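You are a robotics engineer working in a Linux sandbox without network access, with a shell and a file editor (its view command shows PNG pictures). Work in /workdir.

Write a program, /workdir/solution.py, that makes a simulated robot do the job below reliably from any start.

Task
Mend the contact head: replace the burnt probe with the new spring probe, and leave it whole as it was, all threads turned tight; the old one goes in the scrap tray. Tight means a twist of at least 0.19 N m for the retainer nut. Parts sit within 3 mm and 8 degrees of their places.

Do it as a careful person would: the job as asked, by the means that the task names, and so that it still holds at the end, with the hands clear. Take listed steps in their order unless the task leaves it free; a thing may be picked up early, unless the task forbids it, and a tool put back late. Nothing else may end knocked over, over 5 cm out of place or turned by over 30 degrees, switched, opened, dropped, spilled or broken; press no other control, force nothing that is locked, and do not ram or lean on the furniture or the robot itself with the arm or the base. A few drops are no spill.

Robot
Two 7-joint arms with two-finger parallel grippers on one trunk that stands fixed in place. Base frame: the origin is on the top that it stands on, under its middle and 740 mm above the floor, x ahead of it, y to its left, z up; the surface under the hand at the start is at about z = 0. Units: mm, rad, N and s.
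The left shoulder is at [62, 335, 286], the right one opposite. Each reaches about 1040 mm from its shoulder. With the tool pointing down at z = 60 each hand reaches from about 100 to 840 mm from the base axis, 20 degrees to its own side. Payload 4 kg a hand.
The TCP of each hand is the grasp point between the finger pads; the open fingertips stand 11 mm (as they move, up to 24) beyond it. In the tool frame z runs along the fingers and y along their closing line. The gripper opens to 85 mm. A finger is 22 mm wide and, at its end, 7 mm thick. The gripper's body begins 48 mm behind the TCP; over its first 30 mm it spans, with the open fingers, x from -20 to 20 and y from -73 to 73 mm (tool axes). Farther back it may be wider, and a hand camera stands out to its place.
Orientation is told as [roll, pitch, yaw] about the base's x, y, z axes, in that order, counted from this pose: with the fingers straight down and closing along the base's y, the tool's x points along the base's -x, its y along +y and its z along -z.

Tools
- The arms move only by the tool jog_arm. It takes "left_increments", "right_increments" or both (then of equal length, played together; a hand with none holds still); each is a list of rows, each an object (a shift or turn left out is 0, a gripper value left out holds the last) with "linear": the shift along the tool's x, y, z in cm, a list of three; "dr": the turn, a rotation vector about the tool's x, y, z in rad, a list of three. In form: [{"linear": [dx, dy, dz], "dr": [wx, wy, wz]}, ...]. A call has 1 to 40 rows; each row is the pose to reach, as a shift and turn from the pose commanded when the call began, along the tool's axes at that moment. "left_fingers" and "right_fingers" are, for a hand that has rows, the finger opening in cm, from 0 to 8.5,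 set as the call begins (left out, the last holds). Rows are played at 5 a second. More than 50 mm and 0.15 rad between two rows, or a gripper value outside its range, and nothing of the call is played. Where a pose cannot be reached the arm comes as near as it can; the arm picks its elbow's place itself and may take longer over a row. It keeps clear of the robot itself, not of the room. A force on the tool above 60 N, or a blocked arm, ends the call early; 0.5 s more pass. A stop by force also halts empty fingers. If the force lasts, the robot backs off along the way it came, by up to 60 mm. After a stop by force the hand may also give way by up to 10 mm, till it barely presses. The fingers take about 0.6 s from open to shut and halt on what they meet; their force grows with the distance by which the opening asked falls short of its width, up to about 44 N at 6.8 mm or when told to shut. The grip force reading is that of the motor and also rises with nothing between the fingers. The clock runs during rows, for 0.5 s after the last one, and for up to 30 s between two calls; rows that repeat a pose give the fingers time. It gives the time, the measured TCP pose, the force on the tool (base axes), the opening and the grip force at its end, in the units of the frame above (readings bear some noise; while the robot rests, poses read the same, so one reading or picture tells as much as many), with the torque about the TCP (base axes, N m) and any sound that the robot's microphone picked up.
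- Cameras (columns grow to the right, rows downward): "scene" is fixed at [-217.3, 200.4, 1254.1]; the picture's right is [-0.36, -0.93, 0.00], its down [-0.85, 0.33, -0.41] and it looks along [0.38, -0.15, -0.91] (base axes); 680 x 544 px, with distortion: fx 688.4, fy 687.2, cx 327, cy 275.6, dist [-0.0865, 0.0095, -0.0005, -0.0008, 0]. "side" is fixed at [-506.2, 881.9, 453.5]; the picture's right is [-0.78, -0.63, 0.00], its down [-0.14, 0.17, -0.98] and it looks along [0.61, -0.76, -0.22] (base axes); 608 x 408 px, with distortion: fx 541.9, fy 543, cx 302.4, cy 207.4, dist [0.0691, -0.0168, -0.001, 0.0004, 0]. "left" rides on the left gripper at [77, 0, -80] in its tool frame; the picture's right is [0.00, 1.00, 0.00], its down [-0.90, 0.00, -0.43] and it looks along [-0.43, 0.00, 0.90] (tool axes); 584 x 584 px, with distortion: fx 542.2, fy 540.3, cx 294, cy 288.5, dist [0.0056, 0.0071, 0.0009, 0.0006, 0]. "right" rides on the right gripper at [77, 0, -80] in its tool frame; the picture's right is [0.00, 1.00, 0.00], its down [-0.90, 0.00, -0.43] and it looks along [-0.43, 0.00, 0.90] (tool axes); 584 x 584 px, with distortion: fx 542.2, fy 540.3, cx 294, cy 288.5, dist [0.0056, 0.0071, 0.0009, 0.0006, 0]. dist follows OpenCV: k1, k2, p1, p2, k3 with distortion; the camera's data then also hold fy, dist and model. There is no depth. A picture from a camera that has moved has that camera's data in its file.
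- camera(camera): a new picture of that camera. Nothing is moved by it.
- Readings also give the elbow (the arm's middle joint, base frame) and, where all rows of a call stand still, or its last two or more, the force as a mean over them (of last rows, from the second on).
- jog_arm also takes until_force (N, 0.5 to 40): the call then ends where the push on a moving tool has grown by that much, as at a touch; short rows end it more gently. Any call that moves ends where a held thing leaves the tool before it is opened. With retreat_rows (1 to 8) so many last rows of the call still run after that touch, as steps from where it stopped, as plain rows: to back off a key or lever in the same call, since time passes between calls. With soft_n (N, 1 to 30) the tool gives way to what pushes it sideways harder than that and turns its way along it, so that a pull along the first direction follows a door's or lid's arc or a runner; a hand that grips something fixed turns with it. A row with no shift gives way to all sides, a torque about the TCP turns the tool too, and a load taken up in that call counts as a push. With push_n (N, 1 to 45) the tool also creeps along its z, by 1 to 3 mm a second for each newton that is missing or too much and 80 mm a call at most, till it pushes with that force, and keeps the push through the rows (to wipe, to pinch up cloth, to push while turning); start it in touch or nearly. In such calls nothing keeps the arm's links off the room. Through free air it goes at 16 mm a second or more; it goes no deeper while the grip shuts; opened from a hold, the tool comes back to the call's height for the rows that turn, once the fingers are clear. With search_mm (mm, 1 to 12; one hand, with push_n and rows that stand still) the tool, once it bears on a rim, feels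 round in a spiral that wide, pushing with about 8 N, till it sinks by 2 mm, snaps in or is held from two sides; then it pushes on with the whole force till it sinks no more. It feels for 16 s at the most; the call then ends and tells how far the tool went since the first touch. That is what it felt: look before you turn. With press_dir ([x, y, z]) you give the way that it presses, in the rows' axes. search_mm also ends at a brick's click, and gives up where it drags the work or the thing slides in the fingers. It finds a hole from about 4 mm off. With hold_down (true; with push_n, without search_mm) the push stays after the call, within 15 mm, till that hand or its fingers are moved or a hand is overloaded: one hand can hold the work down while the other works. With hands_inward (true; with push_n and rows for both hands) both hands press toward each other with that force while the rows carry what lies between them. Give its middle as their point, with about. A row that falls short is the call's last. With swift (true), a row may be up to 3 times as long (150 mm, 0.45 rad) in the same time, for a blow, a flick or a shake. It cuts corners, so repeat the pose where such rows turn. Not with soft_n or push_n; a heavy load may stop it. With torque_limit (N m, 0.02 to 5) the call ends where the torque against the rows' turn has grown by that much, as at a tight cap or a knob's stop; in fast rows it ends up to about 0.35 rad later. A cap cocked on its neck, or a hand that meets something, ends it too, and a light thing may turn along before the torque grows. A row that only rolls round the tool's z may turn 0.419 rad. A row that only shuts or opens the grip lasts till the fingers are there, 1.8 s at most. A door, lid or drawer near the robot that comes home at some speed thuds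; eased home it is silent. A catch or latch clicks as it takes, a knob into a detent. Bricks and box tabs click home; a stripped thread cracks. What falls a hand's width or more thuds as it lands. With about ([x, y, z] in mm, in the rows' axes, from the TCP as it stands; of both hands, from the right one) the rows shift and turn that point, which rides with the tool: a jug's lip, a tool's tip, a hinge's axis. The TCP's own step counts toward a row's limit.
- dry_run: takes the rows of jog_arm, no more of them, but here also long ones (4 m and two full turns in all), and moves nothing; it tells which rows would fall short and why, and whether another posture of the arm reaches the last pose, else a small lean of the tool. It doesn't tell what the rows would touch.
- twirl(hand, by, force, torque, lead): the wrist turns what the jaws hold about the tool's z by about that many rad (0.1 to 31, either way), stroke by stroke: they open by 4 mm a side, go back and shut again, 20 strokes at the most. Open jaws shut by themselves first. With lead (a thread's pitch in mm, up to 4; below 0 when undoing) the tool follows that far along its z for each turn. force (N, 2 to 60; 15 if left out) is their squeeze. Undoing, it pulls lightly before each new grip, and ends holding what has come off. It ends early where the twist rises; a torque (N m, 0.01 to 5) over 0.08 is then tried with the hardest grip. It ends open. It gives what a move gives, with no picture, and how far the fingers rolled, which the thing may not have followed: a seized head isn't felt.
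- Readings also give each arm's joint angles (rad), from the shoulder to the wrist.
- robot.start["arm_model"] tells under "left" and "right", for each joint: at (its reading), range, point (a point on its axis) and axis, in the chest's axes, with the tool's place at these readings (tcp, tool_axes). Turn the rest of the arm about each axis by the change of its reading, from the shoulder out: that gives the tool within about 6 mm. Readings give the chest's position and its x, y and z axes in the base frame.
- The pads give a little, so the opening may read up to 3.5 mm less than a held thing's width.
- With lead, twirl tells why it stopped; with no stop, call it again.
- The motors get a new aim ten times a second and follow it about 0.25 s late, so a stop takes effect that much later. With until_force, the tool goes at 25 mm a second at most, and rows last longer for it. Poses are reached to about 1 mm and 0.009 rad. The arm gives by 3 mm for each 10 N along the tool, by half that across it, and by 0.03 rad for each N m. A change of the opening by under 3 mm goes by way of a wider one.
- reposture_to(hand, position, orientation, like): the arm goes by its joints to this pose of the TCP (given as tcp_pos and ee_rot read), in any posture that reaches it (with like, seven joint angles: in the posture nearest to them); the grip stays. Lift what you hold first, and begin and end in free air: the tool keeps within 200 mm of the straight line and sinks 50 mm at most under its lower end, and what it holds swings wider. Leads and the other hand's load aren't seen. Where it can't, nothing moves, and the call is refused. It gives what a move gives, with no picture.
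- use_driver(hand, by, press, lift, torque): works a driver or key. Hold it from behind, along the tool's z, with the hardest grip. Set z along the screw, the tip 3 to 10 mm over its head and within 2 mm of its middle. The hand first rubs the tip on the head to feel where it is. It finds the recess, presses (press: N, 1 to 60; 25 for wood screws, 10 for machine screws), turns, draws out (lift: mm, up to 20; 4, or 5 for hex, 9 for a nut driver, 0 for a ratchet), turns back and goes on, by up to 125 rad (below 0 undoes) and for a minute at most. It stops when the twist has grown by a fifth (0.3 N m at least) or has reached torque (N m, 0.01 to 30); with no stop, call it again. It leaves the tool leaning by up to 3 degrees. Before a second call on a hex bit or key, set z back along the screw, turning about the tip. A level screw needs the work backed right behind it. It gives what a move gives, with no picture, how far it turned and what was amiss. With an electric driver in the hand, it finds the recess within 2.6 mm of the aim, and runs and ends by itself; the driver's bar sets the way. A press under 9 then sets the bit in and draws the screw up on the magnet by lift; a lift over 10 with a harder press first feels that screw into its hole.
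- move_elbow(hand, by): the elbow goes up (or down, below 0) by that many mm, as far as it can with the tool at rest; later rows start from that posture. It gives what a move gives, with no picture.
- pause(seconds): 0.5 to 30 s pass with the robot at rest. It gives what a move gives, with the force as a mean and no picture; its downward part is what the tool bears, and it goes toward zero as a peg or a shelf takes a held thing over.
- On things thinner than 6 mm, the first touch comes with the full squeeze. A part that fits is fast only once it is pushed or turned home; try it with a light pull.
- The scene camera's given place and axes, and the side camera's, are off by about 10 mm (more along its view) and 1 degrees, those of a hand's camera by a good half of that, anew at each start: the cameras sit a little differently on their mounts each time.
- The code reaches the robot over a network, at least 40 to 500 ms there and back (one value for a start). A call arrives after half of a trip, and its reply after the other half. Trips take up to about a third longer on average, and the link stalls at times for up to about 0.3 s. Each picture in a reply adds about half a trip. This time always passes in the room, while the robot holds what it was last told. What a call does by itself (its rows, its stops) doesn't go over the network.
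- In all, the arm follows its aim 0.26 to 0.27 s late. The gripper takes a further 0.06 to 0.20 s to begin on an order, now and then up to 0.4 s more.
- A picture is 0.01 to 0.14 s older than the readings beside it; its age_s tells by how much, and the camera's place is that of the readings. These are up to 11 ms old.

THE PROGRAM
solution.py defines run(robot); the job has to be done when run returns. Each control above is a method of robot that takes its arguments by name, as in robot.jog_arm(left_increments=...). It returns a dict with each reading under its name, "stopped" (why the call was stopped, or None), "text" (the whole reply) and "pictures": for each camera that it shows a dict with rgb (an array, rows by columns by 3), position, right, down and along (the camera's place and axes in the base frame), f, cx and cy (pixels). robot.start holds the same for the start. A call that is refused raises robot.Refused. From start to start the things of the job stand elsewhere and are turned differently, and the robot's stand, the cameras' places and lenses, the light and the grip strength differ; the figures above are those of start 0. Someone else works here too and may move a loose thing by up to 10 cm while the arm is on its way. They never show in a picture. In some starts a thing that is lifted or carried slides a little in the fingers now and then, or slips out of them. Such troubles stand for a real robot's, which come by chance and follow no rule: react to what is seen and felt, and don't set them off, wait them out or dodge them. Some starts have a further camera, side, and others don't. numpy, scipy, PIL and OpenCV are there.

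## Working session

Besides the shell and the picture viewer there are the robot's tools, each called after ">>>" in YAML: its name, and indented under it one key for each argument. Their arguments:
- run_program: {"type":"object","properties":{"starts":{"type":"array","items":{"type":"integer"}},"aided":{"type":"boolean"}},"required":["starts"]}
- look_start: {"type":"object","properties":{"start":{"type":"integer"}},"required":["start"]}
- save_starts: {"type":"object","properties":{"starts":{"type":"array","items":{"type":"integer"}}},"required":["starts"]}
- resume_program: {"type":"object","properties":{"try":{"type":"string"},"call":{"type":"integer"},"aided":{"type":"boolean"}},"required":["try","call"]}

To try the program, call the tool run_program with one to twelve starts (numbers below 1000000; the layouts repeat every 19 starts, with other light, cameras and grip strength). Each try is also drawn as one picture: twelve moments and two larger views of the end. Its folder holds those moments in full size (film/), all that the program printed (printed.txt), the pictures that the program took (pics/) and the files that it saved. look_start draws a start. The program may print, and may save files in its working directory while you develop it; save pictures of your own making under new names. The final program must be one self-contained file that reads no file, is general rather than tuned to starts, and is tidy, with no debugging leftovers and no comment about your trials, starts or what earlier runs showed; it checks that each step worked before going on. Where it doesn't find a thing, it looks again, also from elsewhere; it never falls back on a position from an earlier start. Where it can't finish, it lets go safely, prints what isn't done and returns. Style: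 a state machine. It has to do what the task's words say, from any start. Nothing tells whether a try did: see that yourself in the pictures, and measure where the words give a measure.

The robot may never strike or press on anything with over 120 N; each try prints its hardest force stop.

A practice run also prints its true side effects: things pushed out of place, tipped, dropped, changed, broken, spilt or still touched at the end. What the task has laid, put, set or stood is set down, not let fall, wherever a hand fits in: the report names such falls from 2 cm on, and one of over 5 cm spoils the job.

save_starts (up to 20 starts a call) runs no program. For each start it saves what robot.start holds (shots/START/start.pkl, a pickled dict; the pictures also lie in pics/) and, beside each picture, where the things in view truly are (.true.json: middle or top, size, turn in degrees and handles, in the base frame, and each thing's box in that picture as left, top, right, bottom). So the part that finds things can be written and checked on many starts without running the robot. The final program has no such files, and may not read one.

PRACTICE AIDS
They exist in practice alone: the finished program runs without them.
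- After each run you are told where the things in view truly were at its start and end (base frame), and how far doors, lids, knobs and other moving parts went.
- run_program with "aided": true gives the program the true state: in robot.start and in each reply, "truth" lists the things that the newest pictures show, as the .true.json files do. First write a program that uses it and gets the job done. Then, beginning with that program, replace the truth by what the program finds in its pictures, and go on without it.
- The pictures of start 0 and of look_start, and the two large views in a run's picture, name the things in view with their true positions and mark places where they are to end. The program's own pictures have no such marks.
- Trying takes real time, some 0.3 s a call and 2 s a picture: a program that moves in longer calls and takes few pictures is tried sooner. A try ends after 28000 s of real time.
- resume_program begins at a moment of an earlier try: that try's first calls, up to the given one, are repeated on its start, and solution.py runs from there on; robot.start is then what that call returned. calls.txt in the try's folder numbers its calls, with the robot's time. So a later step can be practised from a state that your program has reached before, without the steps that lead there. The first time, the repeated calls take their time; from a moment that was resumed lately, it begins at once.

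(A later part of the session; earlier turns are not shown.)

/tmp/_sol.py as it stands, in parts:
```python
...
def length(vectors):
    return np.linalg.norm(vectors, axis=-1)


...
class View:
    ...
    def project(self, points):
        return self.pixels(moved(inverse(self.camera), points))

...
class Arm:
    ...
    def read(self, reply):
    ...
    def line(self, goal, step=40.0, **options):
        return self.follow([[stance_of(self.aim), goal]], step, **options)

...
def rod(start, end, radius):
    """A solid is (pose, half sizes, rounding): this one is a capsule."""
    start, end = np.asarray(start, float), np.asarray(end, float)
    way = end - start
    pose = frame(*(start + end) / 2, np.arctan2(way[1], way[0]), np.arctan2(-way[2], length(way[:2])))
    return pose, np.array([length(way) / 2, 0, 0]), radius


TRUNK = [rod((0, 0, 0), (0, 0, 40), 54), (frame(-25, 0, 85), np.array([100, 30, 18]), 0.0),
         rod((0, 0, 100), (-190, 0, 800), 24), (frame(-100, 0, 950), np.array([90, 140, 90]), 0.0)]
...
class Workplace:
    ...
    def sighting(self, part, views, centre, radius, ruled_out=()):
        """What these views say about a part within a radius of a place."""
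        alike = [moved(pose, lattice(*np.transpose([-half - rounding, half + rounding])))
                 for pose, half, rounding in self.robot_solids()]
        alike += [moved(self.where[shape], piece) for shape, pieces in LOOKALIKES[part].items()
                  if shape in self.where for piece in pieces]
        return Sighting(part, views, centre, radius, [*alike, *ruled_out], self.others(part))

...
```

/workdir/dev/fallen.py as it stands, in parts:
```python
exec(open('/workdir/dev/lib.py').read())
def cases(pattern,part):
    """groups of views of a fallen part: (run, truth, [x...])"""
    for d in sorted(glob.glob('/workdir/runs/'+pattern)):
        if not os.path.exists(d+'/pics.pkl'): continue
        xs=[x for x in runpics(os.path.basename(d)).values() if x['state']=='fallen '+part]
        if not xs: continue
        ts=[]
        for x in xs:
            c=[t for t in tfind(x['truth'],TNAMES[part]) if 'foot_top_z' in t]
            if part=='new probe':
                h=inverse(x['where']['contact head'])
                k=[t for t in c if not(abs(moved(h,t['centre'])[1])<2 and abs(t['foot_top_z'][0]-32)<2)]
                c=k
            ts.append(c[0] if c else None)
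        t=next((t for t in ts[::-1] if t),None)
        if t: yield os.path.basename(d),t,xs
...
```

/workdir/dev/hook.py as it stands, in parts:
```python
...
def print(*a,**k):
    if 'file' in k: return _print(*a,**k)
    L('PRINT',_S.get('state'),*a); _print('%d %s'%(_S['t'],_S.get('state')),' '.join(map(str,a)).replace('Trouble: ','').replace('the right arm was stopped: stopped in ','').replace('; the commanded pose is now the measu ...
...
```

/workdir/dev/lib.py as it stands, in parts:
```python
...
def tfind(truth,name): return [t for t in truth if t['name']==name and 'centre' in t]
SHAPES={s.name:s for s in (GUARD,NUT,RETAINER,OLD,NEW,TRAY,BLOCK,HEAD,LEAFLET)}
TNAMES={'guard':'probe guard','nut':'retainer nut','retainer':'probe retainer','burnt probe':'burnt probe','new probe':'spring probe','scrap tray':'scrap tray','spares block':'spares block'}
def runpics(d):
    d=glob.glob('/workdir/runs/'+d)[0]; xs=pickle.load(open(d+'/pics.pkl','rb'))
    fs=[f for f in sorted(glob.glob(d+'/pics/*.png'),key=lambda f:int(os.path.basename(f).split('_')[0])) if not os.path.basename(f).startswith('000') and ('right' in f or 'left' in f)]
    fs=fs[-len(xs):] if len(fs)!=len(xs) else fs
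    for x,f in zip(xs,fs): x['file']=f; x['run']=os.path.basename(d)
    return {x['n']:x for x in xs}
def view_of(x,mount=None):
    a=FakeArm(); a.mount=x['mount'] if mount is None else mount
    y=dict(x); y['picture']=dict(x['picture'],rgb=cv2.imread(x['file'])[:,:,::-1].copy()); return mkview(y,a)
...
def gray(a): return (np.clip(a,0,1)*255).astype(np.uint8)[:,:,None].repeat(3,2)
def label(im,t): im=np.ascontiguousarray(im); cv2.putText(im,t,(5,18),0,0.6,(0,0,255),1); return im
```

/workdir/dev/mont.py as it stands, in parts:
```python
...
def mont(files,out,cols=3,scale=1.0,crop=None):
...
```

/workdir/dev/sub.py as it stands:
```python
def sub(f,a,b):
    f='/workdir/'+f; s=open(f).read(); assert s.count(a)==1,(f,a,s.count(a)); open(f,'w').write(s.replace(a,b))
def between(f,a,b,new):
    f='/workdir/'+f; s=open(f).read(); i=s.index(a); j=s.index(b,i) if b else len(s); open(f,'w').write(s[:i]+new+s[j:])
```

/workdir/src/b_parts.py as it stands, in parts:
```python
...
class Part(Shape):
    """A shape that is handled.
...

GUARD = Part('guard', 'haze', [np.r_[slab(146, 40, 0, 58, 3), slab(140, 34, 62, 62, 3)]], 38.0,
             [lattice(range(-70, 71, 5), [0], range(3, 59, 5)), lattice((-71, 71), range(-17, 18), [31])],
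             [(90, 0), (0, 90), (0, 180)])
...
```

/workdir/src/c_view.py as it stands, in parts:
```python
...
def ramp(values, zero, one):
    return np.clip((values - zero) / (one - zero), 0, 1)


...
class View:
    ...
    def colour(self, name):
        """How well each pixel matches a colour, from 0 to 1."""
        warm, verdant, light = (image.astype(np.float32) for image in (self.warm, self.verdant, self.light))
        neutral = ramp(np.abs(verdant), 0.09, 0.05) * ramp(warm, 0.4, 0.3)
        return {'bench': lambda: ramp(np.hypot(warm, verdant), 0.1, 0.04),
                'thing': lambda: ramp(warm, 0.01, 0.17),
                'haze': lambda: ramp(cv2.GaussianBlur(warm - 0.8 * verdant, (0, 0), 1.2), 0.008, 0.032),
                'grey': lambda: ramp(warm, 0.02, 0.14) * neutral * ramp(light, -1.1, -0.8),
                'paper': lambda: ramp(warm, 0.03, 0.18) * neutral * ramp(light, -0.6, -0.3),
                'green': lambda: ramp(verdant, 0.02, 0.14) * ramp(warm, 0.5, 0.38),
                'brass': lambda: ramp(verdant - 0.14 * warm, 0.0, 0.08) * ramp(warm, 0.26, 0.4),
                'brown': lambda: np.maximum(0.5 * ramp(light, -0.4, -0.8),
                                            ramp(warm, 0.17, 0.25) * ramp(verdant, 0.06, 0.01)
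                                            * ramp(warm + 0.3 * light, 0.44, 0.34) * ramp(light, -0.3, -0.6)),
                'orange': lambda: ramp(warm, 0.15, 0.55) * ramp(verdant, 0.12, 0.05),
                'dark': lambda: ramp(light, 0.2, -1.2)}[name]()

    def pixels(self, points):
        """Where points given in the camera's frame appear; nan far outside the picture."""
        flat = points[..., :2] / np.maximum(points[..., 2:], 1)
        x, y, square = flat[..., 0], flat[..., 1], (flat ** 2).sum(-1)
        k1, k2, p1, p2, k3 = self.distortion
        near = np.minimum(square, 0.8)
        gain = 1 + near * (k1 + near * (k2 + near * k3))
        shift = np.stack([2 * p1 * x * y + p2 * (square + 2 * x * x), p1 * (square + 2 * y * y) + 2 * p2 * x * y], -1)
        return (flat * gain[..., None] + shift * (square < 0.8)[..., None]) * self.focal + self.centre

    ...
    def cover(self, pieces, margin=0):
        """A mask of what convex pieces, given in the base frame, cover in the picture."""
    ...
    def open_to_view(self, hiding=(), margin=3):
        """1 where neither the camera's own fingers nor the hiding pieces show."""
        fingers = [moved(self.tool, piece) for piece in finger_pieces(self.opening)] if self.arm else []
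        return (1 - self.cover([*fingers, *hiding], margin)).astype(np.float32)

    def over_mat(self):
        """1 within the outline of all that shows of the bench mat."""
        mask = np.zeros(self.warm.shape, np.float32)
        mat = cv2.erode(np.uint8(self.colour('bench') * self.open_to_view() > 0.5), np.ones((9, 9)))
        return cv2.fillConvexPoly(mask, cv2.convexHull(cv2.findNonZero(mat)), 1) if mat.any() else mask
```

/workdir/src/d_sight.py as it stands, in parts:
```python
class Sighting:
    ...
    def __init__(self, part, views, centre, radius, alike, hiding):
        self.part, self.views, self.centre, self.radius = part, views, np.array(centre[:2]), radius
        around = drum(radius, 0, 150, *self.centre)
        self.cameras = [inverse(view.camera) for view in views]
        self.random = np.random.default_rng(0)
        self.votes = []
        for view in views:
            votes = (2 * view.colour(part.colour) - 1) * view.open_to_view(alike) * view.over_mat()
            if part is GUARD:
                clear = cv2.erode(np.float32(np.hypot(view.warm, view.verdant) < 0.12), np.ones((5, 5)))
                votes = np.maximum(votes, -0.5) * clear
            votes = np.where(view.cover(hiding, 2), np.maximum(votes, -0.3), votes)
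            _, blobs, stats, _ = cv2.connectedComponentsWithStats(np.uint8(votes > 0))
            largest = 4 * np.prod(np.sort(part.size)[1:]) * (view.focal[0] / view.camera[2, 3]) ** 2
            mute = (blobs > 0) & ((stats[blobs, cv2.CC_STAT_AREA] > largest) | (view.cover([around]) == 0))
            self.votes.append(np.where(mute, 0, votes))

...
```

View /workdir/v/m.png

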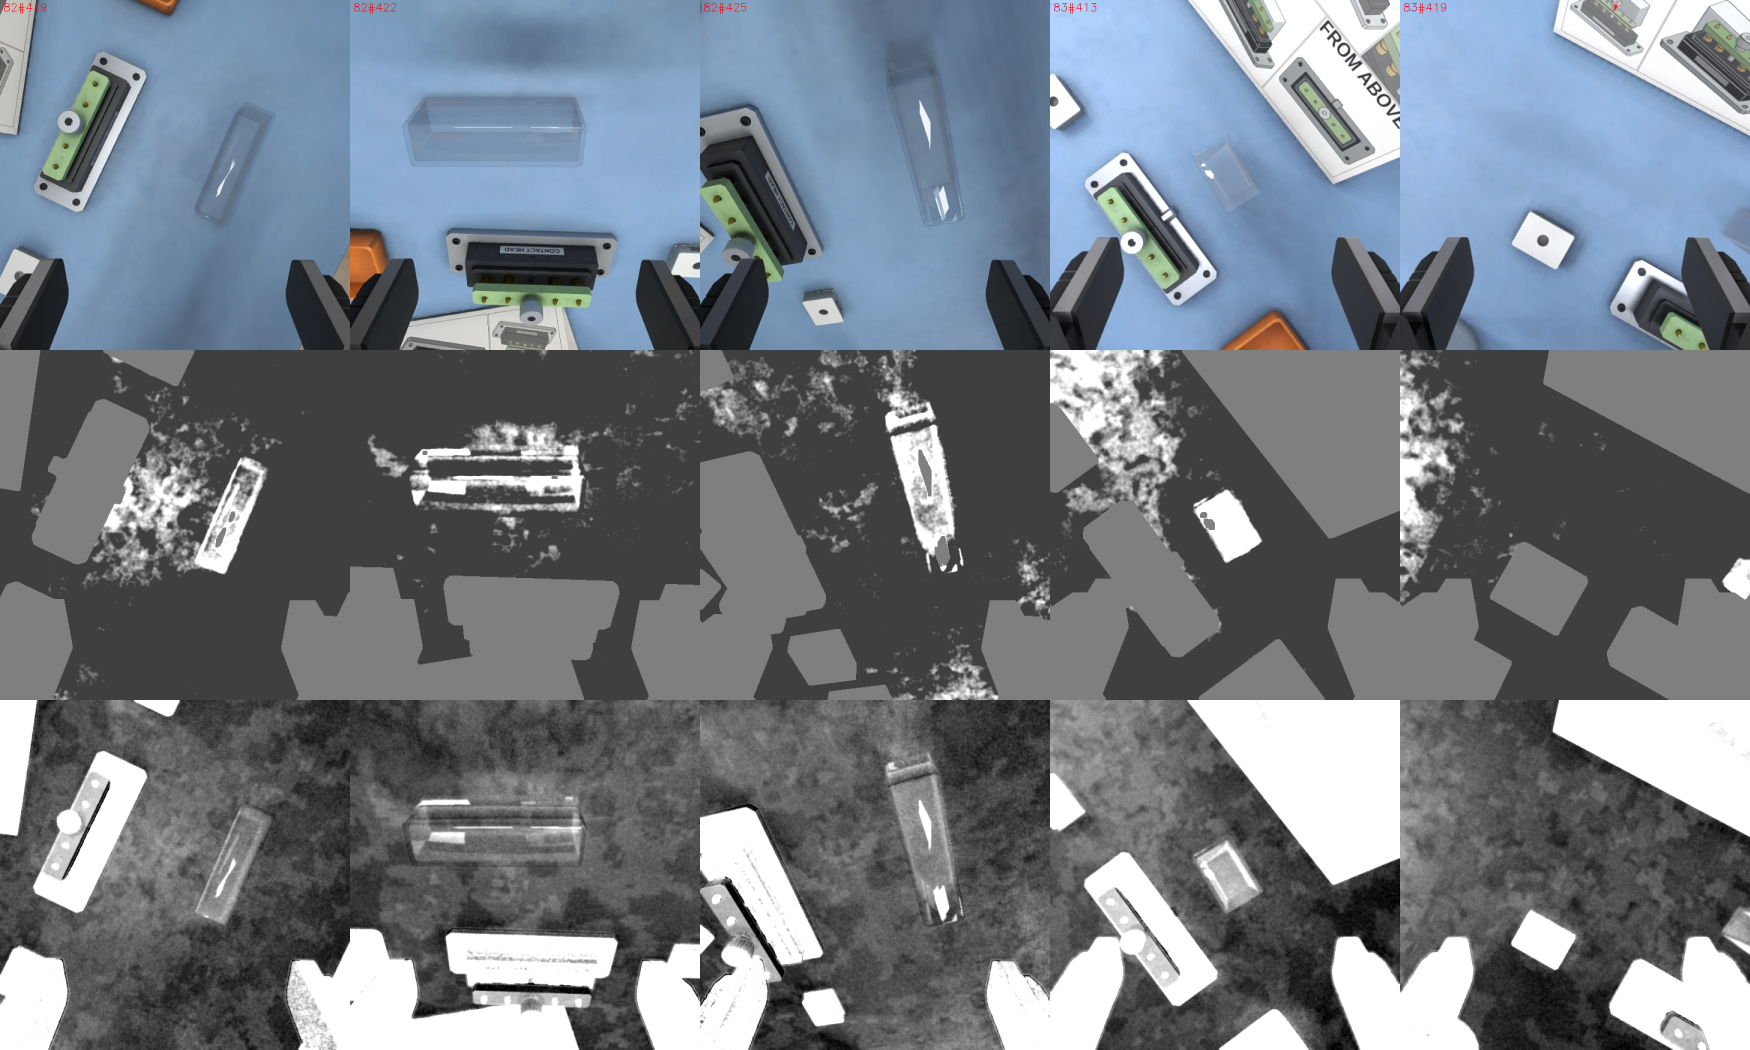

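```bash
cd /workdir && cat dev/fallen.py; cat > dev/t9.py <<'EOF'
exec(open('/workdir/dev/lib.py').read())
def edge(v,s=1.2):
    rgb=v.rgb.astype(np.float32); l=np.log(cv2.GaussianBlur(rgb,(0,0),s).mean(2)+6)
    gx,gy=cv2.Sobel(l,-1,1,0)/8,cv2.Sobel(l,-1,0,1)/8
    gx-=cv2.GaussianBlur(gx,(0,0),4); gy-=cv2.GaussianBlur(gy,(0,0),4)
    return np.hypot(gx,gy)
ims=[]
for run in sorted(glob.glob('/workdir/runs/'+sys.argv[1])):
    P=runpics(os.path.basename(run))
    xs=[x for x in P.values() if tfind(x['truth'] or [],'probe guard') and tfind(x['truth'],'probe guard')[0]['foot_top_z'][0]<5 and x['tool'][2,3]>200 and x['load']!='guard']
    def off(x):
        v=view_of(x); return length(v.project(np.array([tfind(x['truth'],'probe guard')[0]['centre']],float))[0]-292)
    if not xs: continue
    x=min(xs[:12],key=off); v=view_of(x); e=edge(v); m=np.median(e)
    print(run[-2:],x['n'],'%.4f'%m)
    ims.append(label(gray(e/m/8),run[-2:]+'#%d'%x['n']))
mont.mont(ims,'/workdir/v/m.png',4,0.7)
EOF
python3 dev/t9.py '015*'
```

```text
exec(open('/workdir/dev/lib.py').read())
def cases(pattern,part):
    """groups of views of a fallen part: (run, truth, [x...])"""
    for d in sorted(glob.glob('/workdir/runs/'+pattern)):
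        if not os.path.exists(d+'/pics.pkl'): continue
        xs=[x for x in runpics(os.path.basename(d)).values() if x['state']=='fallen '+part]
        if not xs: continue
        ts=[]
        for x in xs:
            c=[t for t in tfind(x['truth'],TNAMES[part]) if 'foot_top_z' in t]
            if part=='new probe':
                h=inverse(x['where']['contact head'])
                k=[t for t in c if not(abs(moved(h,t['centre'])[1])<2 and abs(t['foot_top_z'][0]-32)<2)]
                c=k
            ts.append(c[0] if c else None)
        t=next((t for t in ts[::-1] if t),None)
        if t: yield os.path.basename(d),t,xs
def crop(v,im,c,r):
    p=v.project(np.array(c,float)); z=moved(inverse(v.camera),c)[2]; s=int(r*540/z)
    M=np.float32([[100/s,0,100-p[0]*100/s],[0,100/s,100-p[1]*100/s]])
    return cv2.warpAffine(im,M,(200,200),flags=cv2.INTER_LINEAR)
if __name__=='__main__':
    part=sys.argv[2]; r=float(sys.argv[3]); ims=[]; col=len(sys.argv)>4
    for run,t,xs in cases(sys.argv[1],part):
        row=[]; row2=[]
        for x in xs[-4:]:
            v=view_of(x); row.append(label(crop(v,v.rgb[:,:,::-1].copy(),t['centre'],r),'%s t%d'%(run[-2:],t['tilt'])))
            row2.append(crop(v,gray(v.colour(SHAPES[part].colour)),t['centre'],r))
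        ims+=row+(row2 if col else [])
    mont.mont(ims,'/workdir/v/m.png',8,1.0)
73 398 0.0021
74 65 0.0023
75 248 0.0016
76 135 0.0027
77 177 0.0022
78 107 0.0028
79 90 0.0015
80 369 0.0022
81 168 0.0017
82 223 0.0016
83 71 0.0021
84 354 0.0036
```

View /workdir/v/m.png

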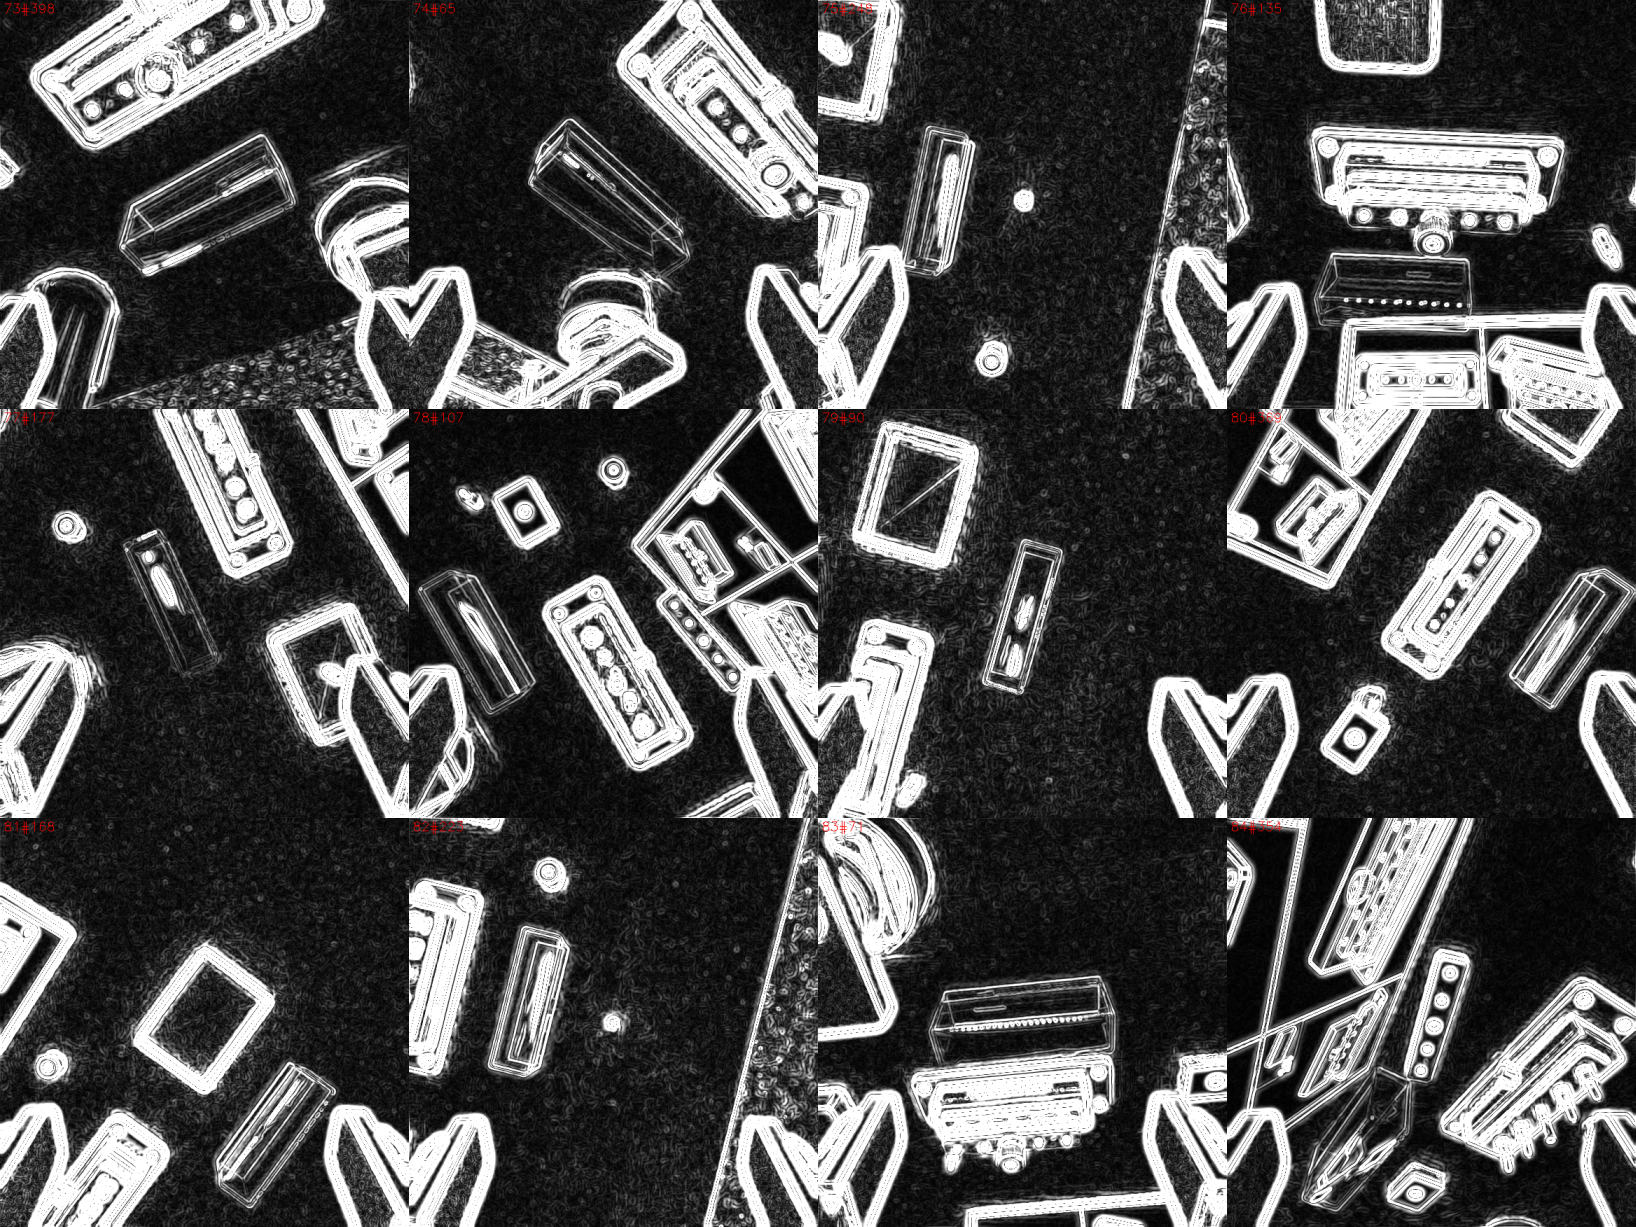

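```bash
cd /workdir && python3 - <<'EOF'
exec(open('/workdir/dev/sub.py').read())
sub('src/c_view.py',"""                'haze': lambda: ramp(cv2.GaussianBlur(warm - 0.8 * verdant, (0, 0), 1.2), 0.008, 0.032),
""","")
sub('src/c_view.py',"""    def pixels(self, points):""",'''    def glass(self, shown):
        """Votes for a clear thing where the mat shows: 1 within the outline of its fine lines, below 0 on plain mat."""
        matlike = cv2.erode(np.float32(np.hypot(self.warm, self.verdant) < 0.12) * shown, np.ones((9, 9)))
        light = cv2.GaussianBlur(self.light.astype(np.float32), (0, 0), 0.9)
        slopes = np.dstack([cv2.Sobel(light, -1, 1, 0), cv2.Sobel(light, -1, 0, 1)]) * matlike[..., None]
        slopes -= cv2.blur(slopes, (11, 11)) / np.maximum(cv2.blur(matlike, (11, 11)), 0.01)[..., None] * matlike[..., None]
        lines = 0
        for angle in np.arange(12) * np.pi / 12:
            normal, stroke = np.float32([np.cos(angle), np.sin(angle)]), np.zeros((21, 21), np.uint8)
            cv2.line(stroke, *(np.int32(16 * (10 + side * normal[::-1] * [1, -1])) for side in (-9, 9)), 255, 1, cv2.LINE_AA, 4)
            lines = np.maximum(lines, np.abs(cv2.filter2D(slopes @ normal, -1, stroke / np.float32(stroke.sum()))))
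        marked = np.uint8(lines > 3 * np.median(lines[matlike > 0])) if matlike.any() else np.uint8(matlike)
        _, blobs, stats, _ = cv2.connectedComponentsWithStats(cv2.dilate(marked, np.ones((7, 7))))
        votes = np.full(light.shape, -0.5, np.float32)
        for blob in np.flatnonzero(stats[1:, cv2.CC_STAT_AREA] > 600) + 1:
            cv2.fillConvexPoly(votes, cv2.convexHull(cv2.findNonZero(marked * (blobs == blob))), 1)
        return votes * matlike

    def pixels(self, points):''')
between('src/d_sight.py',"            votes = (2 * view.colour(part.colour)","            votes = np.where(view.cover(hiding","""            shown = view.open_to_view(alike) * view.over_mat()
            votes = view.glass(shown) if part is GUARD else (2 * view.colour(part.colour) - 1) * shown
""")
sub('src/b_parts.py',"Part('guard', 'haze',","Part('guard', None,")
EOF
cat > dev/t9.py <<'EOF'
exec(open('/workdir/dev/lib.py').read())
import time
class Place(Workplace):
    def __init__(s,x):
        s.where={SHAPES[k]:p for k,p in x['where'].items() if k in SHAPES and k!='guard'}
    def robot_solids(s): return TRUNK+[rod((62,y,0),(62,y,286),54) for y in (-335,335)]
ims=[]
for run in sorted(glob.glob('/workdir/runs/'+sys.argv[1])):
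    P=runpics(os.path.basename(run))
    xs=[x for x in P.values() if tfind(x['truth'] or [],'probe guard') and tfind(x['truth'],'probe guard')[0]['foot_top_z'][0]<5 and x['tool'][2,3]>200 and x['load']!='guard']
    def off(x):
        v=view_of(x); return length(v.project(np.array([tfind(x['truth'],'probe guard')[0]['centre']],float))[0]-292)
    if not xs: continue
    x=min(xs[:12],key=off); v=view_of(x); t=time.time(); S=Place(x).sighting(GUARD,[v],x['tool'][:3,3],400)
    ims.append(label((gray(S.votes[0]/2+0.5)*0.6+v.rgb[:,:,::-1]*0.4).astype(np.uint8),run[-2:]+'#%d %.2fs'%(x['n'],time.time()-t)))
mont.mont(ims,'/workdir/v/m.png',4,0.65)
EOF
python3 dev/t9.py '015*'
```

```text
(no output)
```

View /workdir/v/m.png

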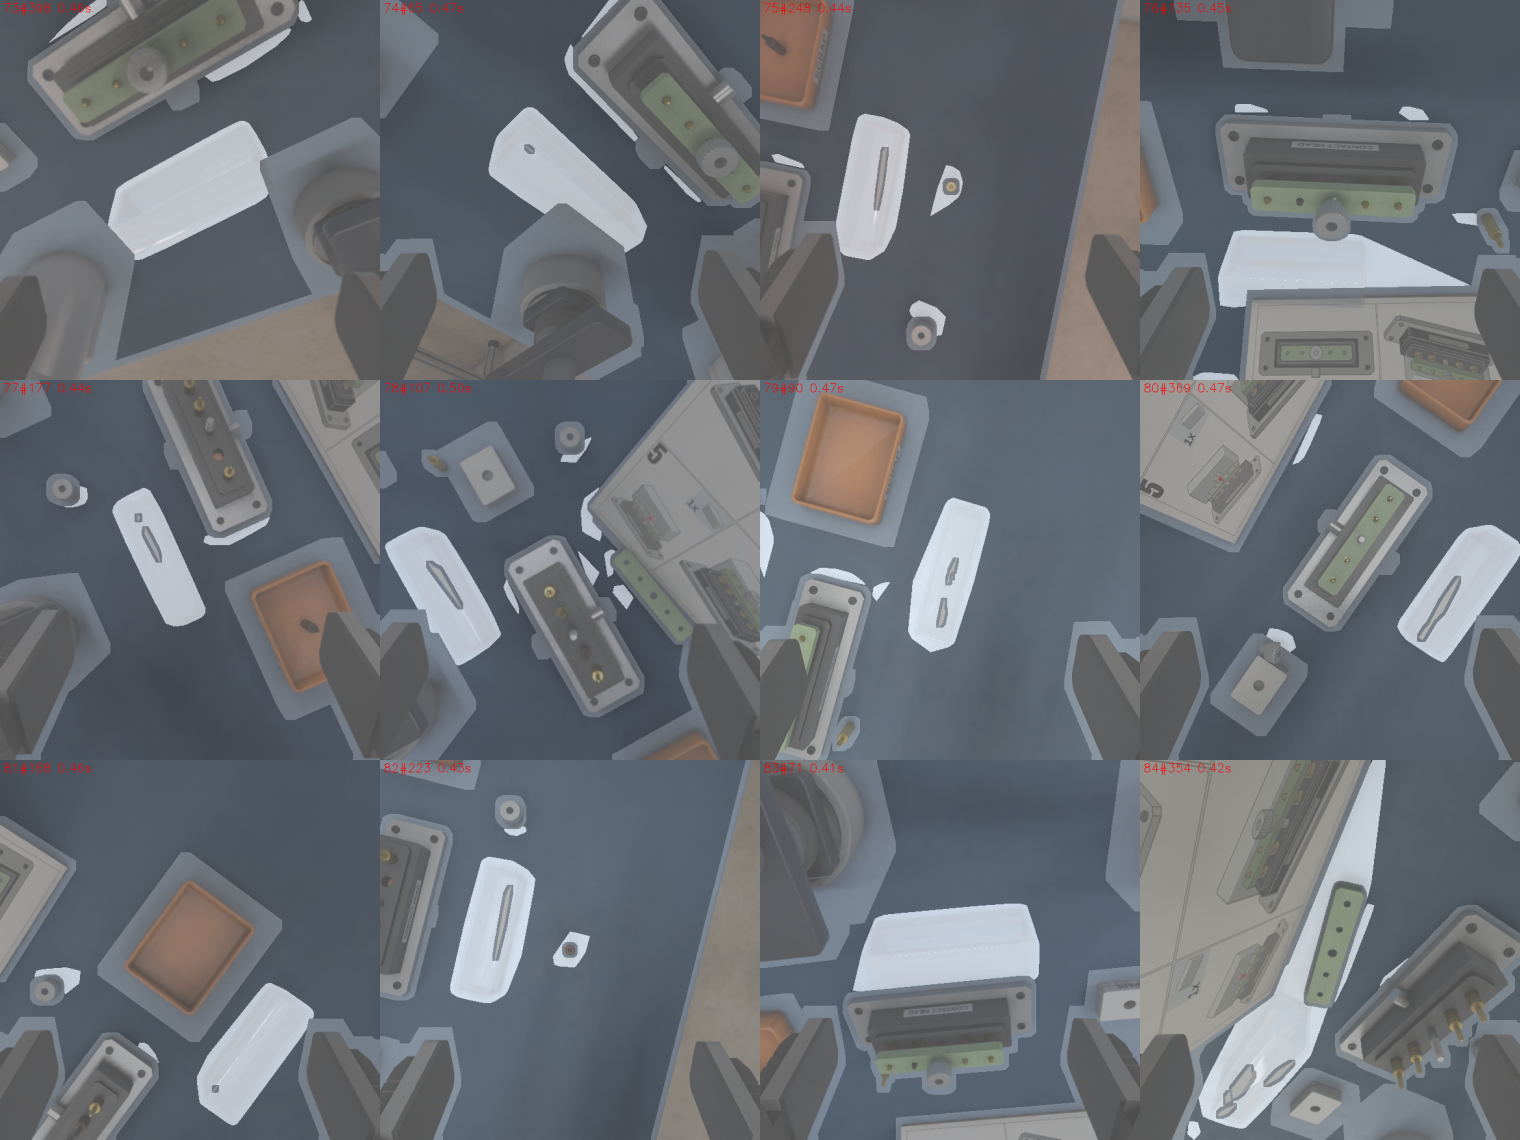

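```bash
cd /workdir; ls; ls src dev; wc -l src/*.py; cat build.sh
```

```text
build.sh
dev
pics
runs
shots
solution.py
src
src_v1
start0
v
dev:
a1.py
a2.py
a3.py
collect.py
data.py
drop.py
e1.py
e2.py
e3.py
e4.py
e5.py
e6.py
e7.py
f2.py
fallen.py
geo.py
hook.py
lg.sh
lib.py
mont.py
moved.py
show.py
slides.py
stats.py
sub.py
t1.py
t2.py
t3.py
t4.py
t5.py
t6.py
t7.py
t8.py
t9.py
two.py
xlib.py

src:
a_base.py
b_parts.py
c_view.py
d_fit.py
d_sight.py
e_arm.py
f_space.py
g_place.py
h_hand.py
i_keep.py
j_job.py
   89 src/a_base.py
  177 src/b_parts.py
  128 src/c_view.py
  192 src/d_fit.py
  124 src/d_sight.py
  261 src/e_arm.py
   85 src/f_space.py
  213 src/g_place.py
  217 src/h_hand.py
  180 src/i_keep.py
  276 src/j_job.py
 1942 total
#!/bin/bash
cd /workdir
cat src/?_*.py > solution.py
for f in "$@"; do cat dev/$f.py >> solution.py; done
python3 -c "import ast;ast.parse(open('/workdir/solution.py').read())" && wc -l solution.py
```

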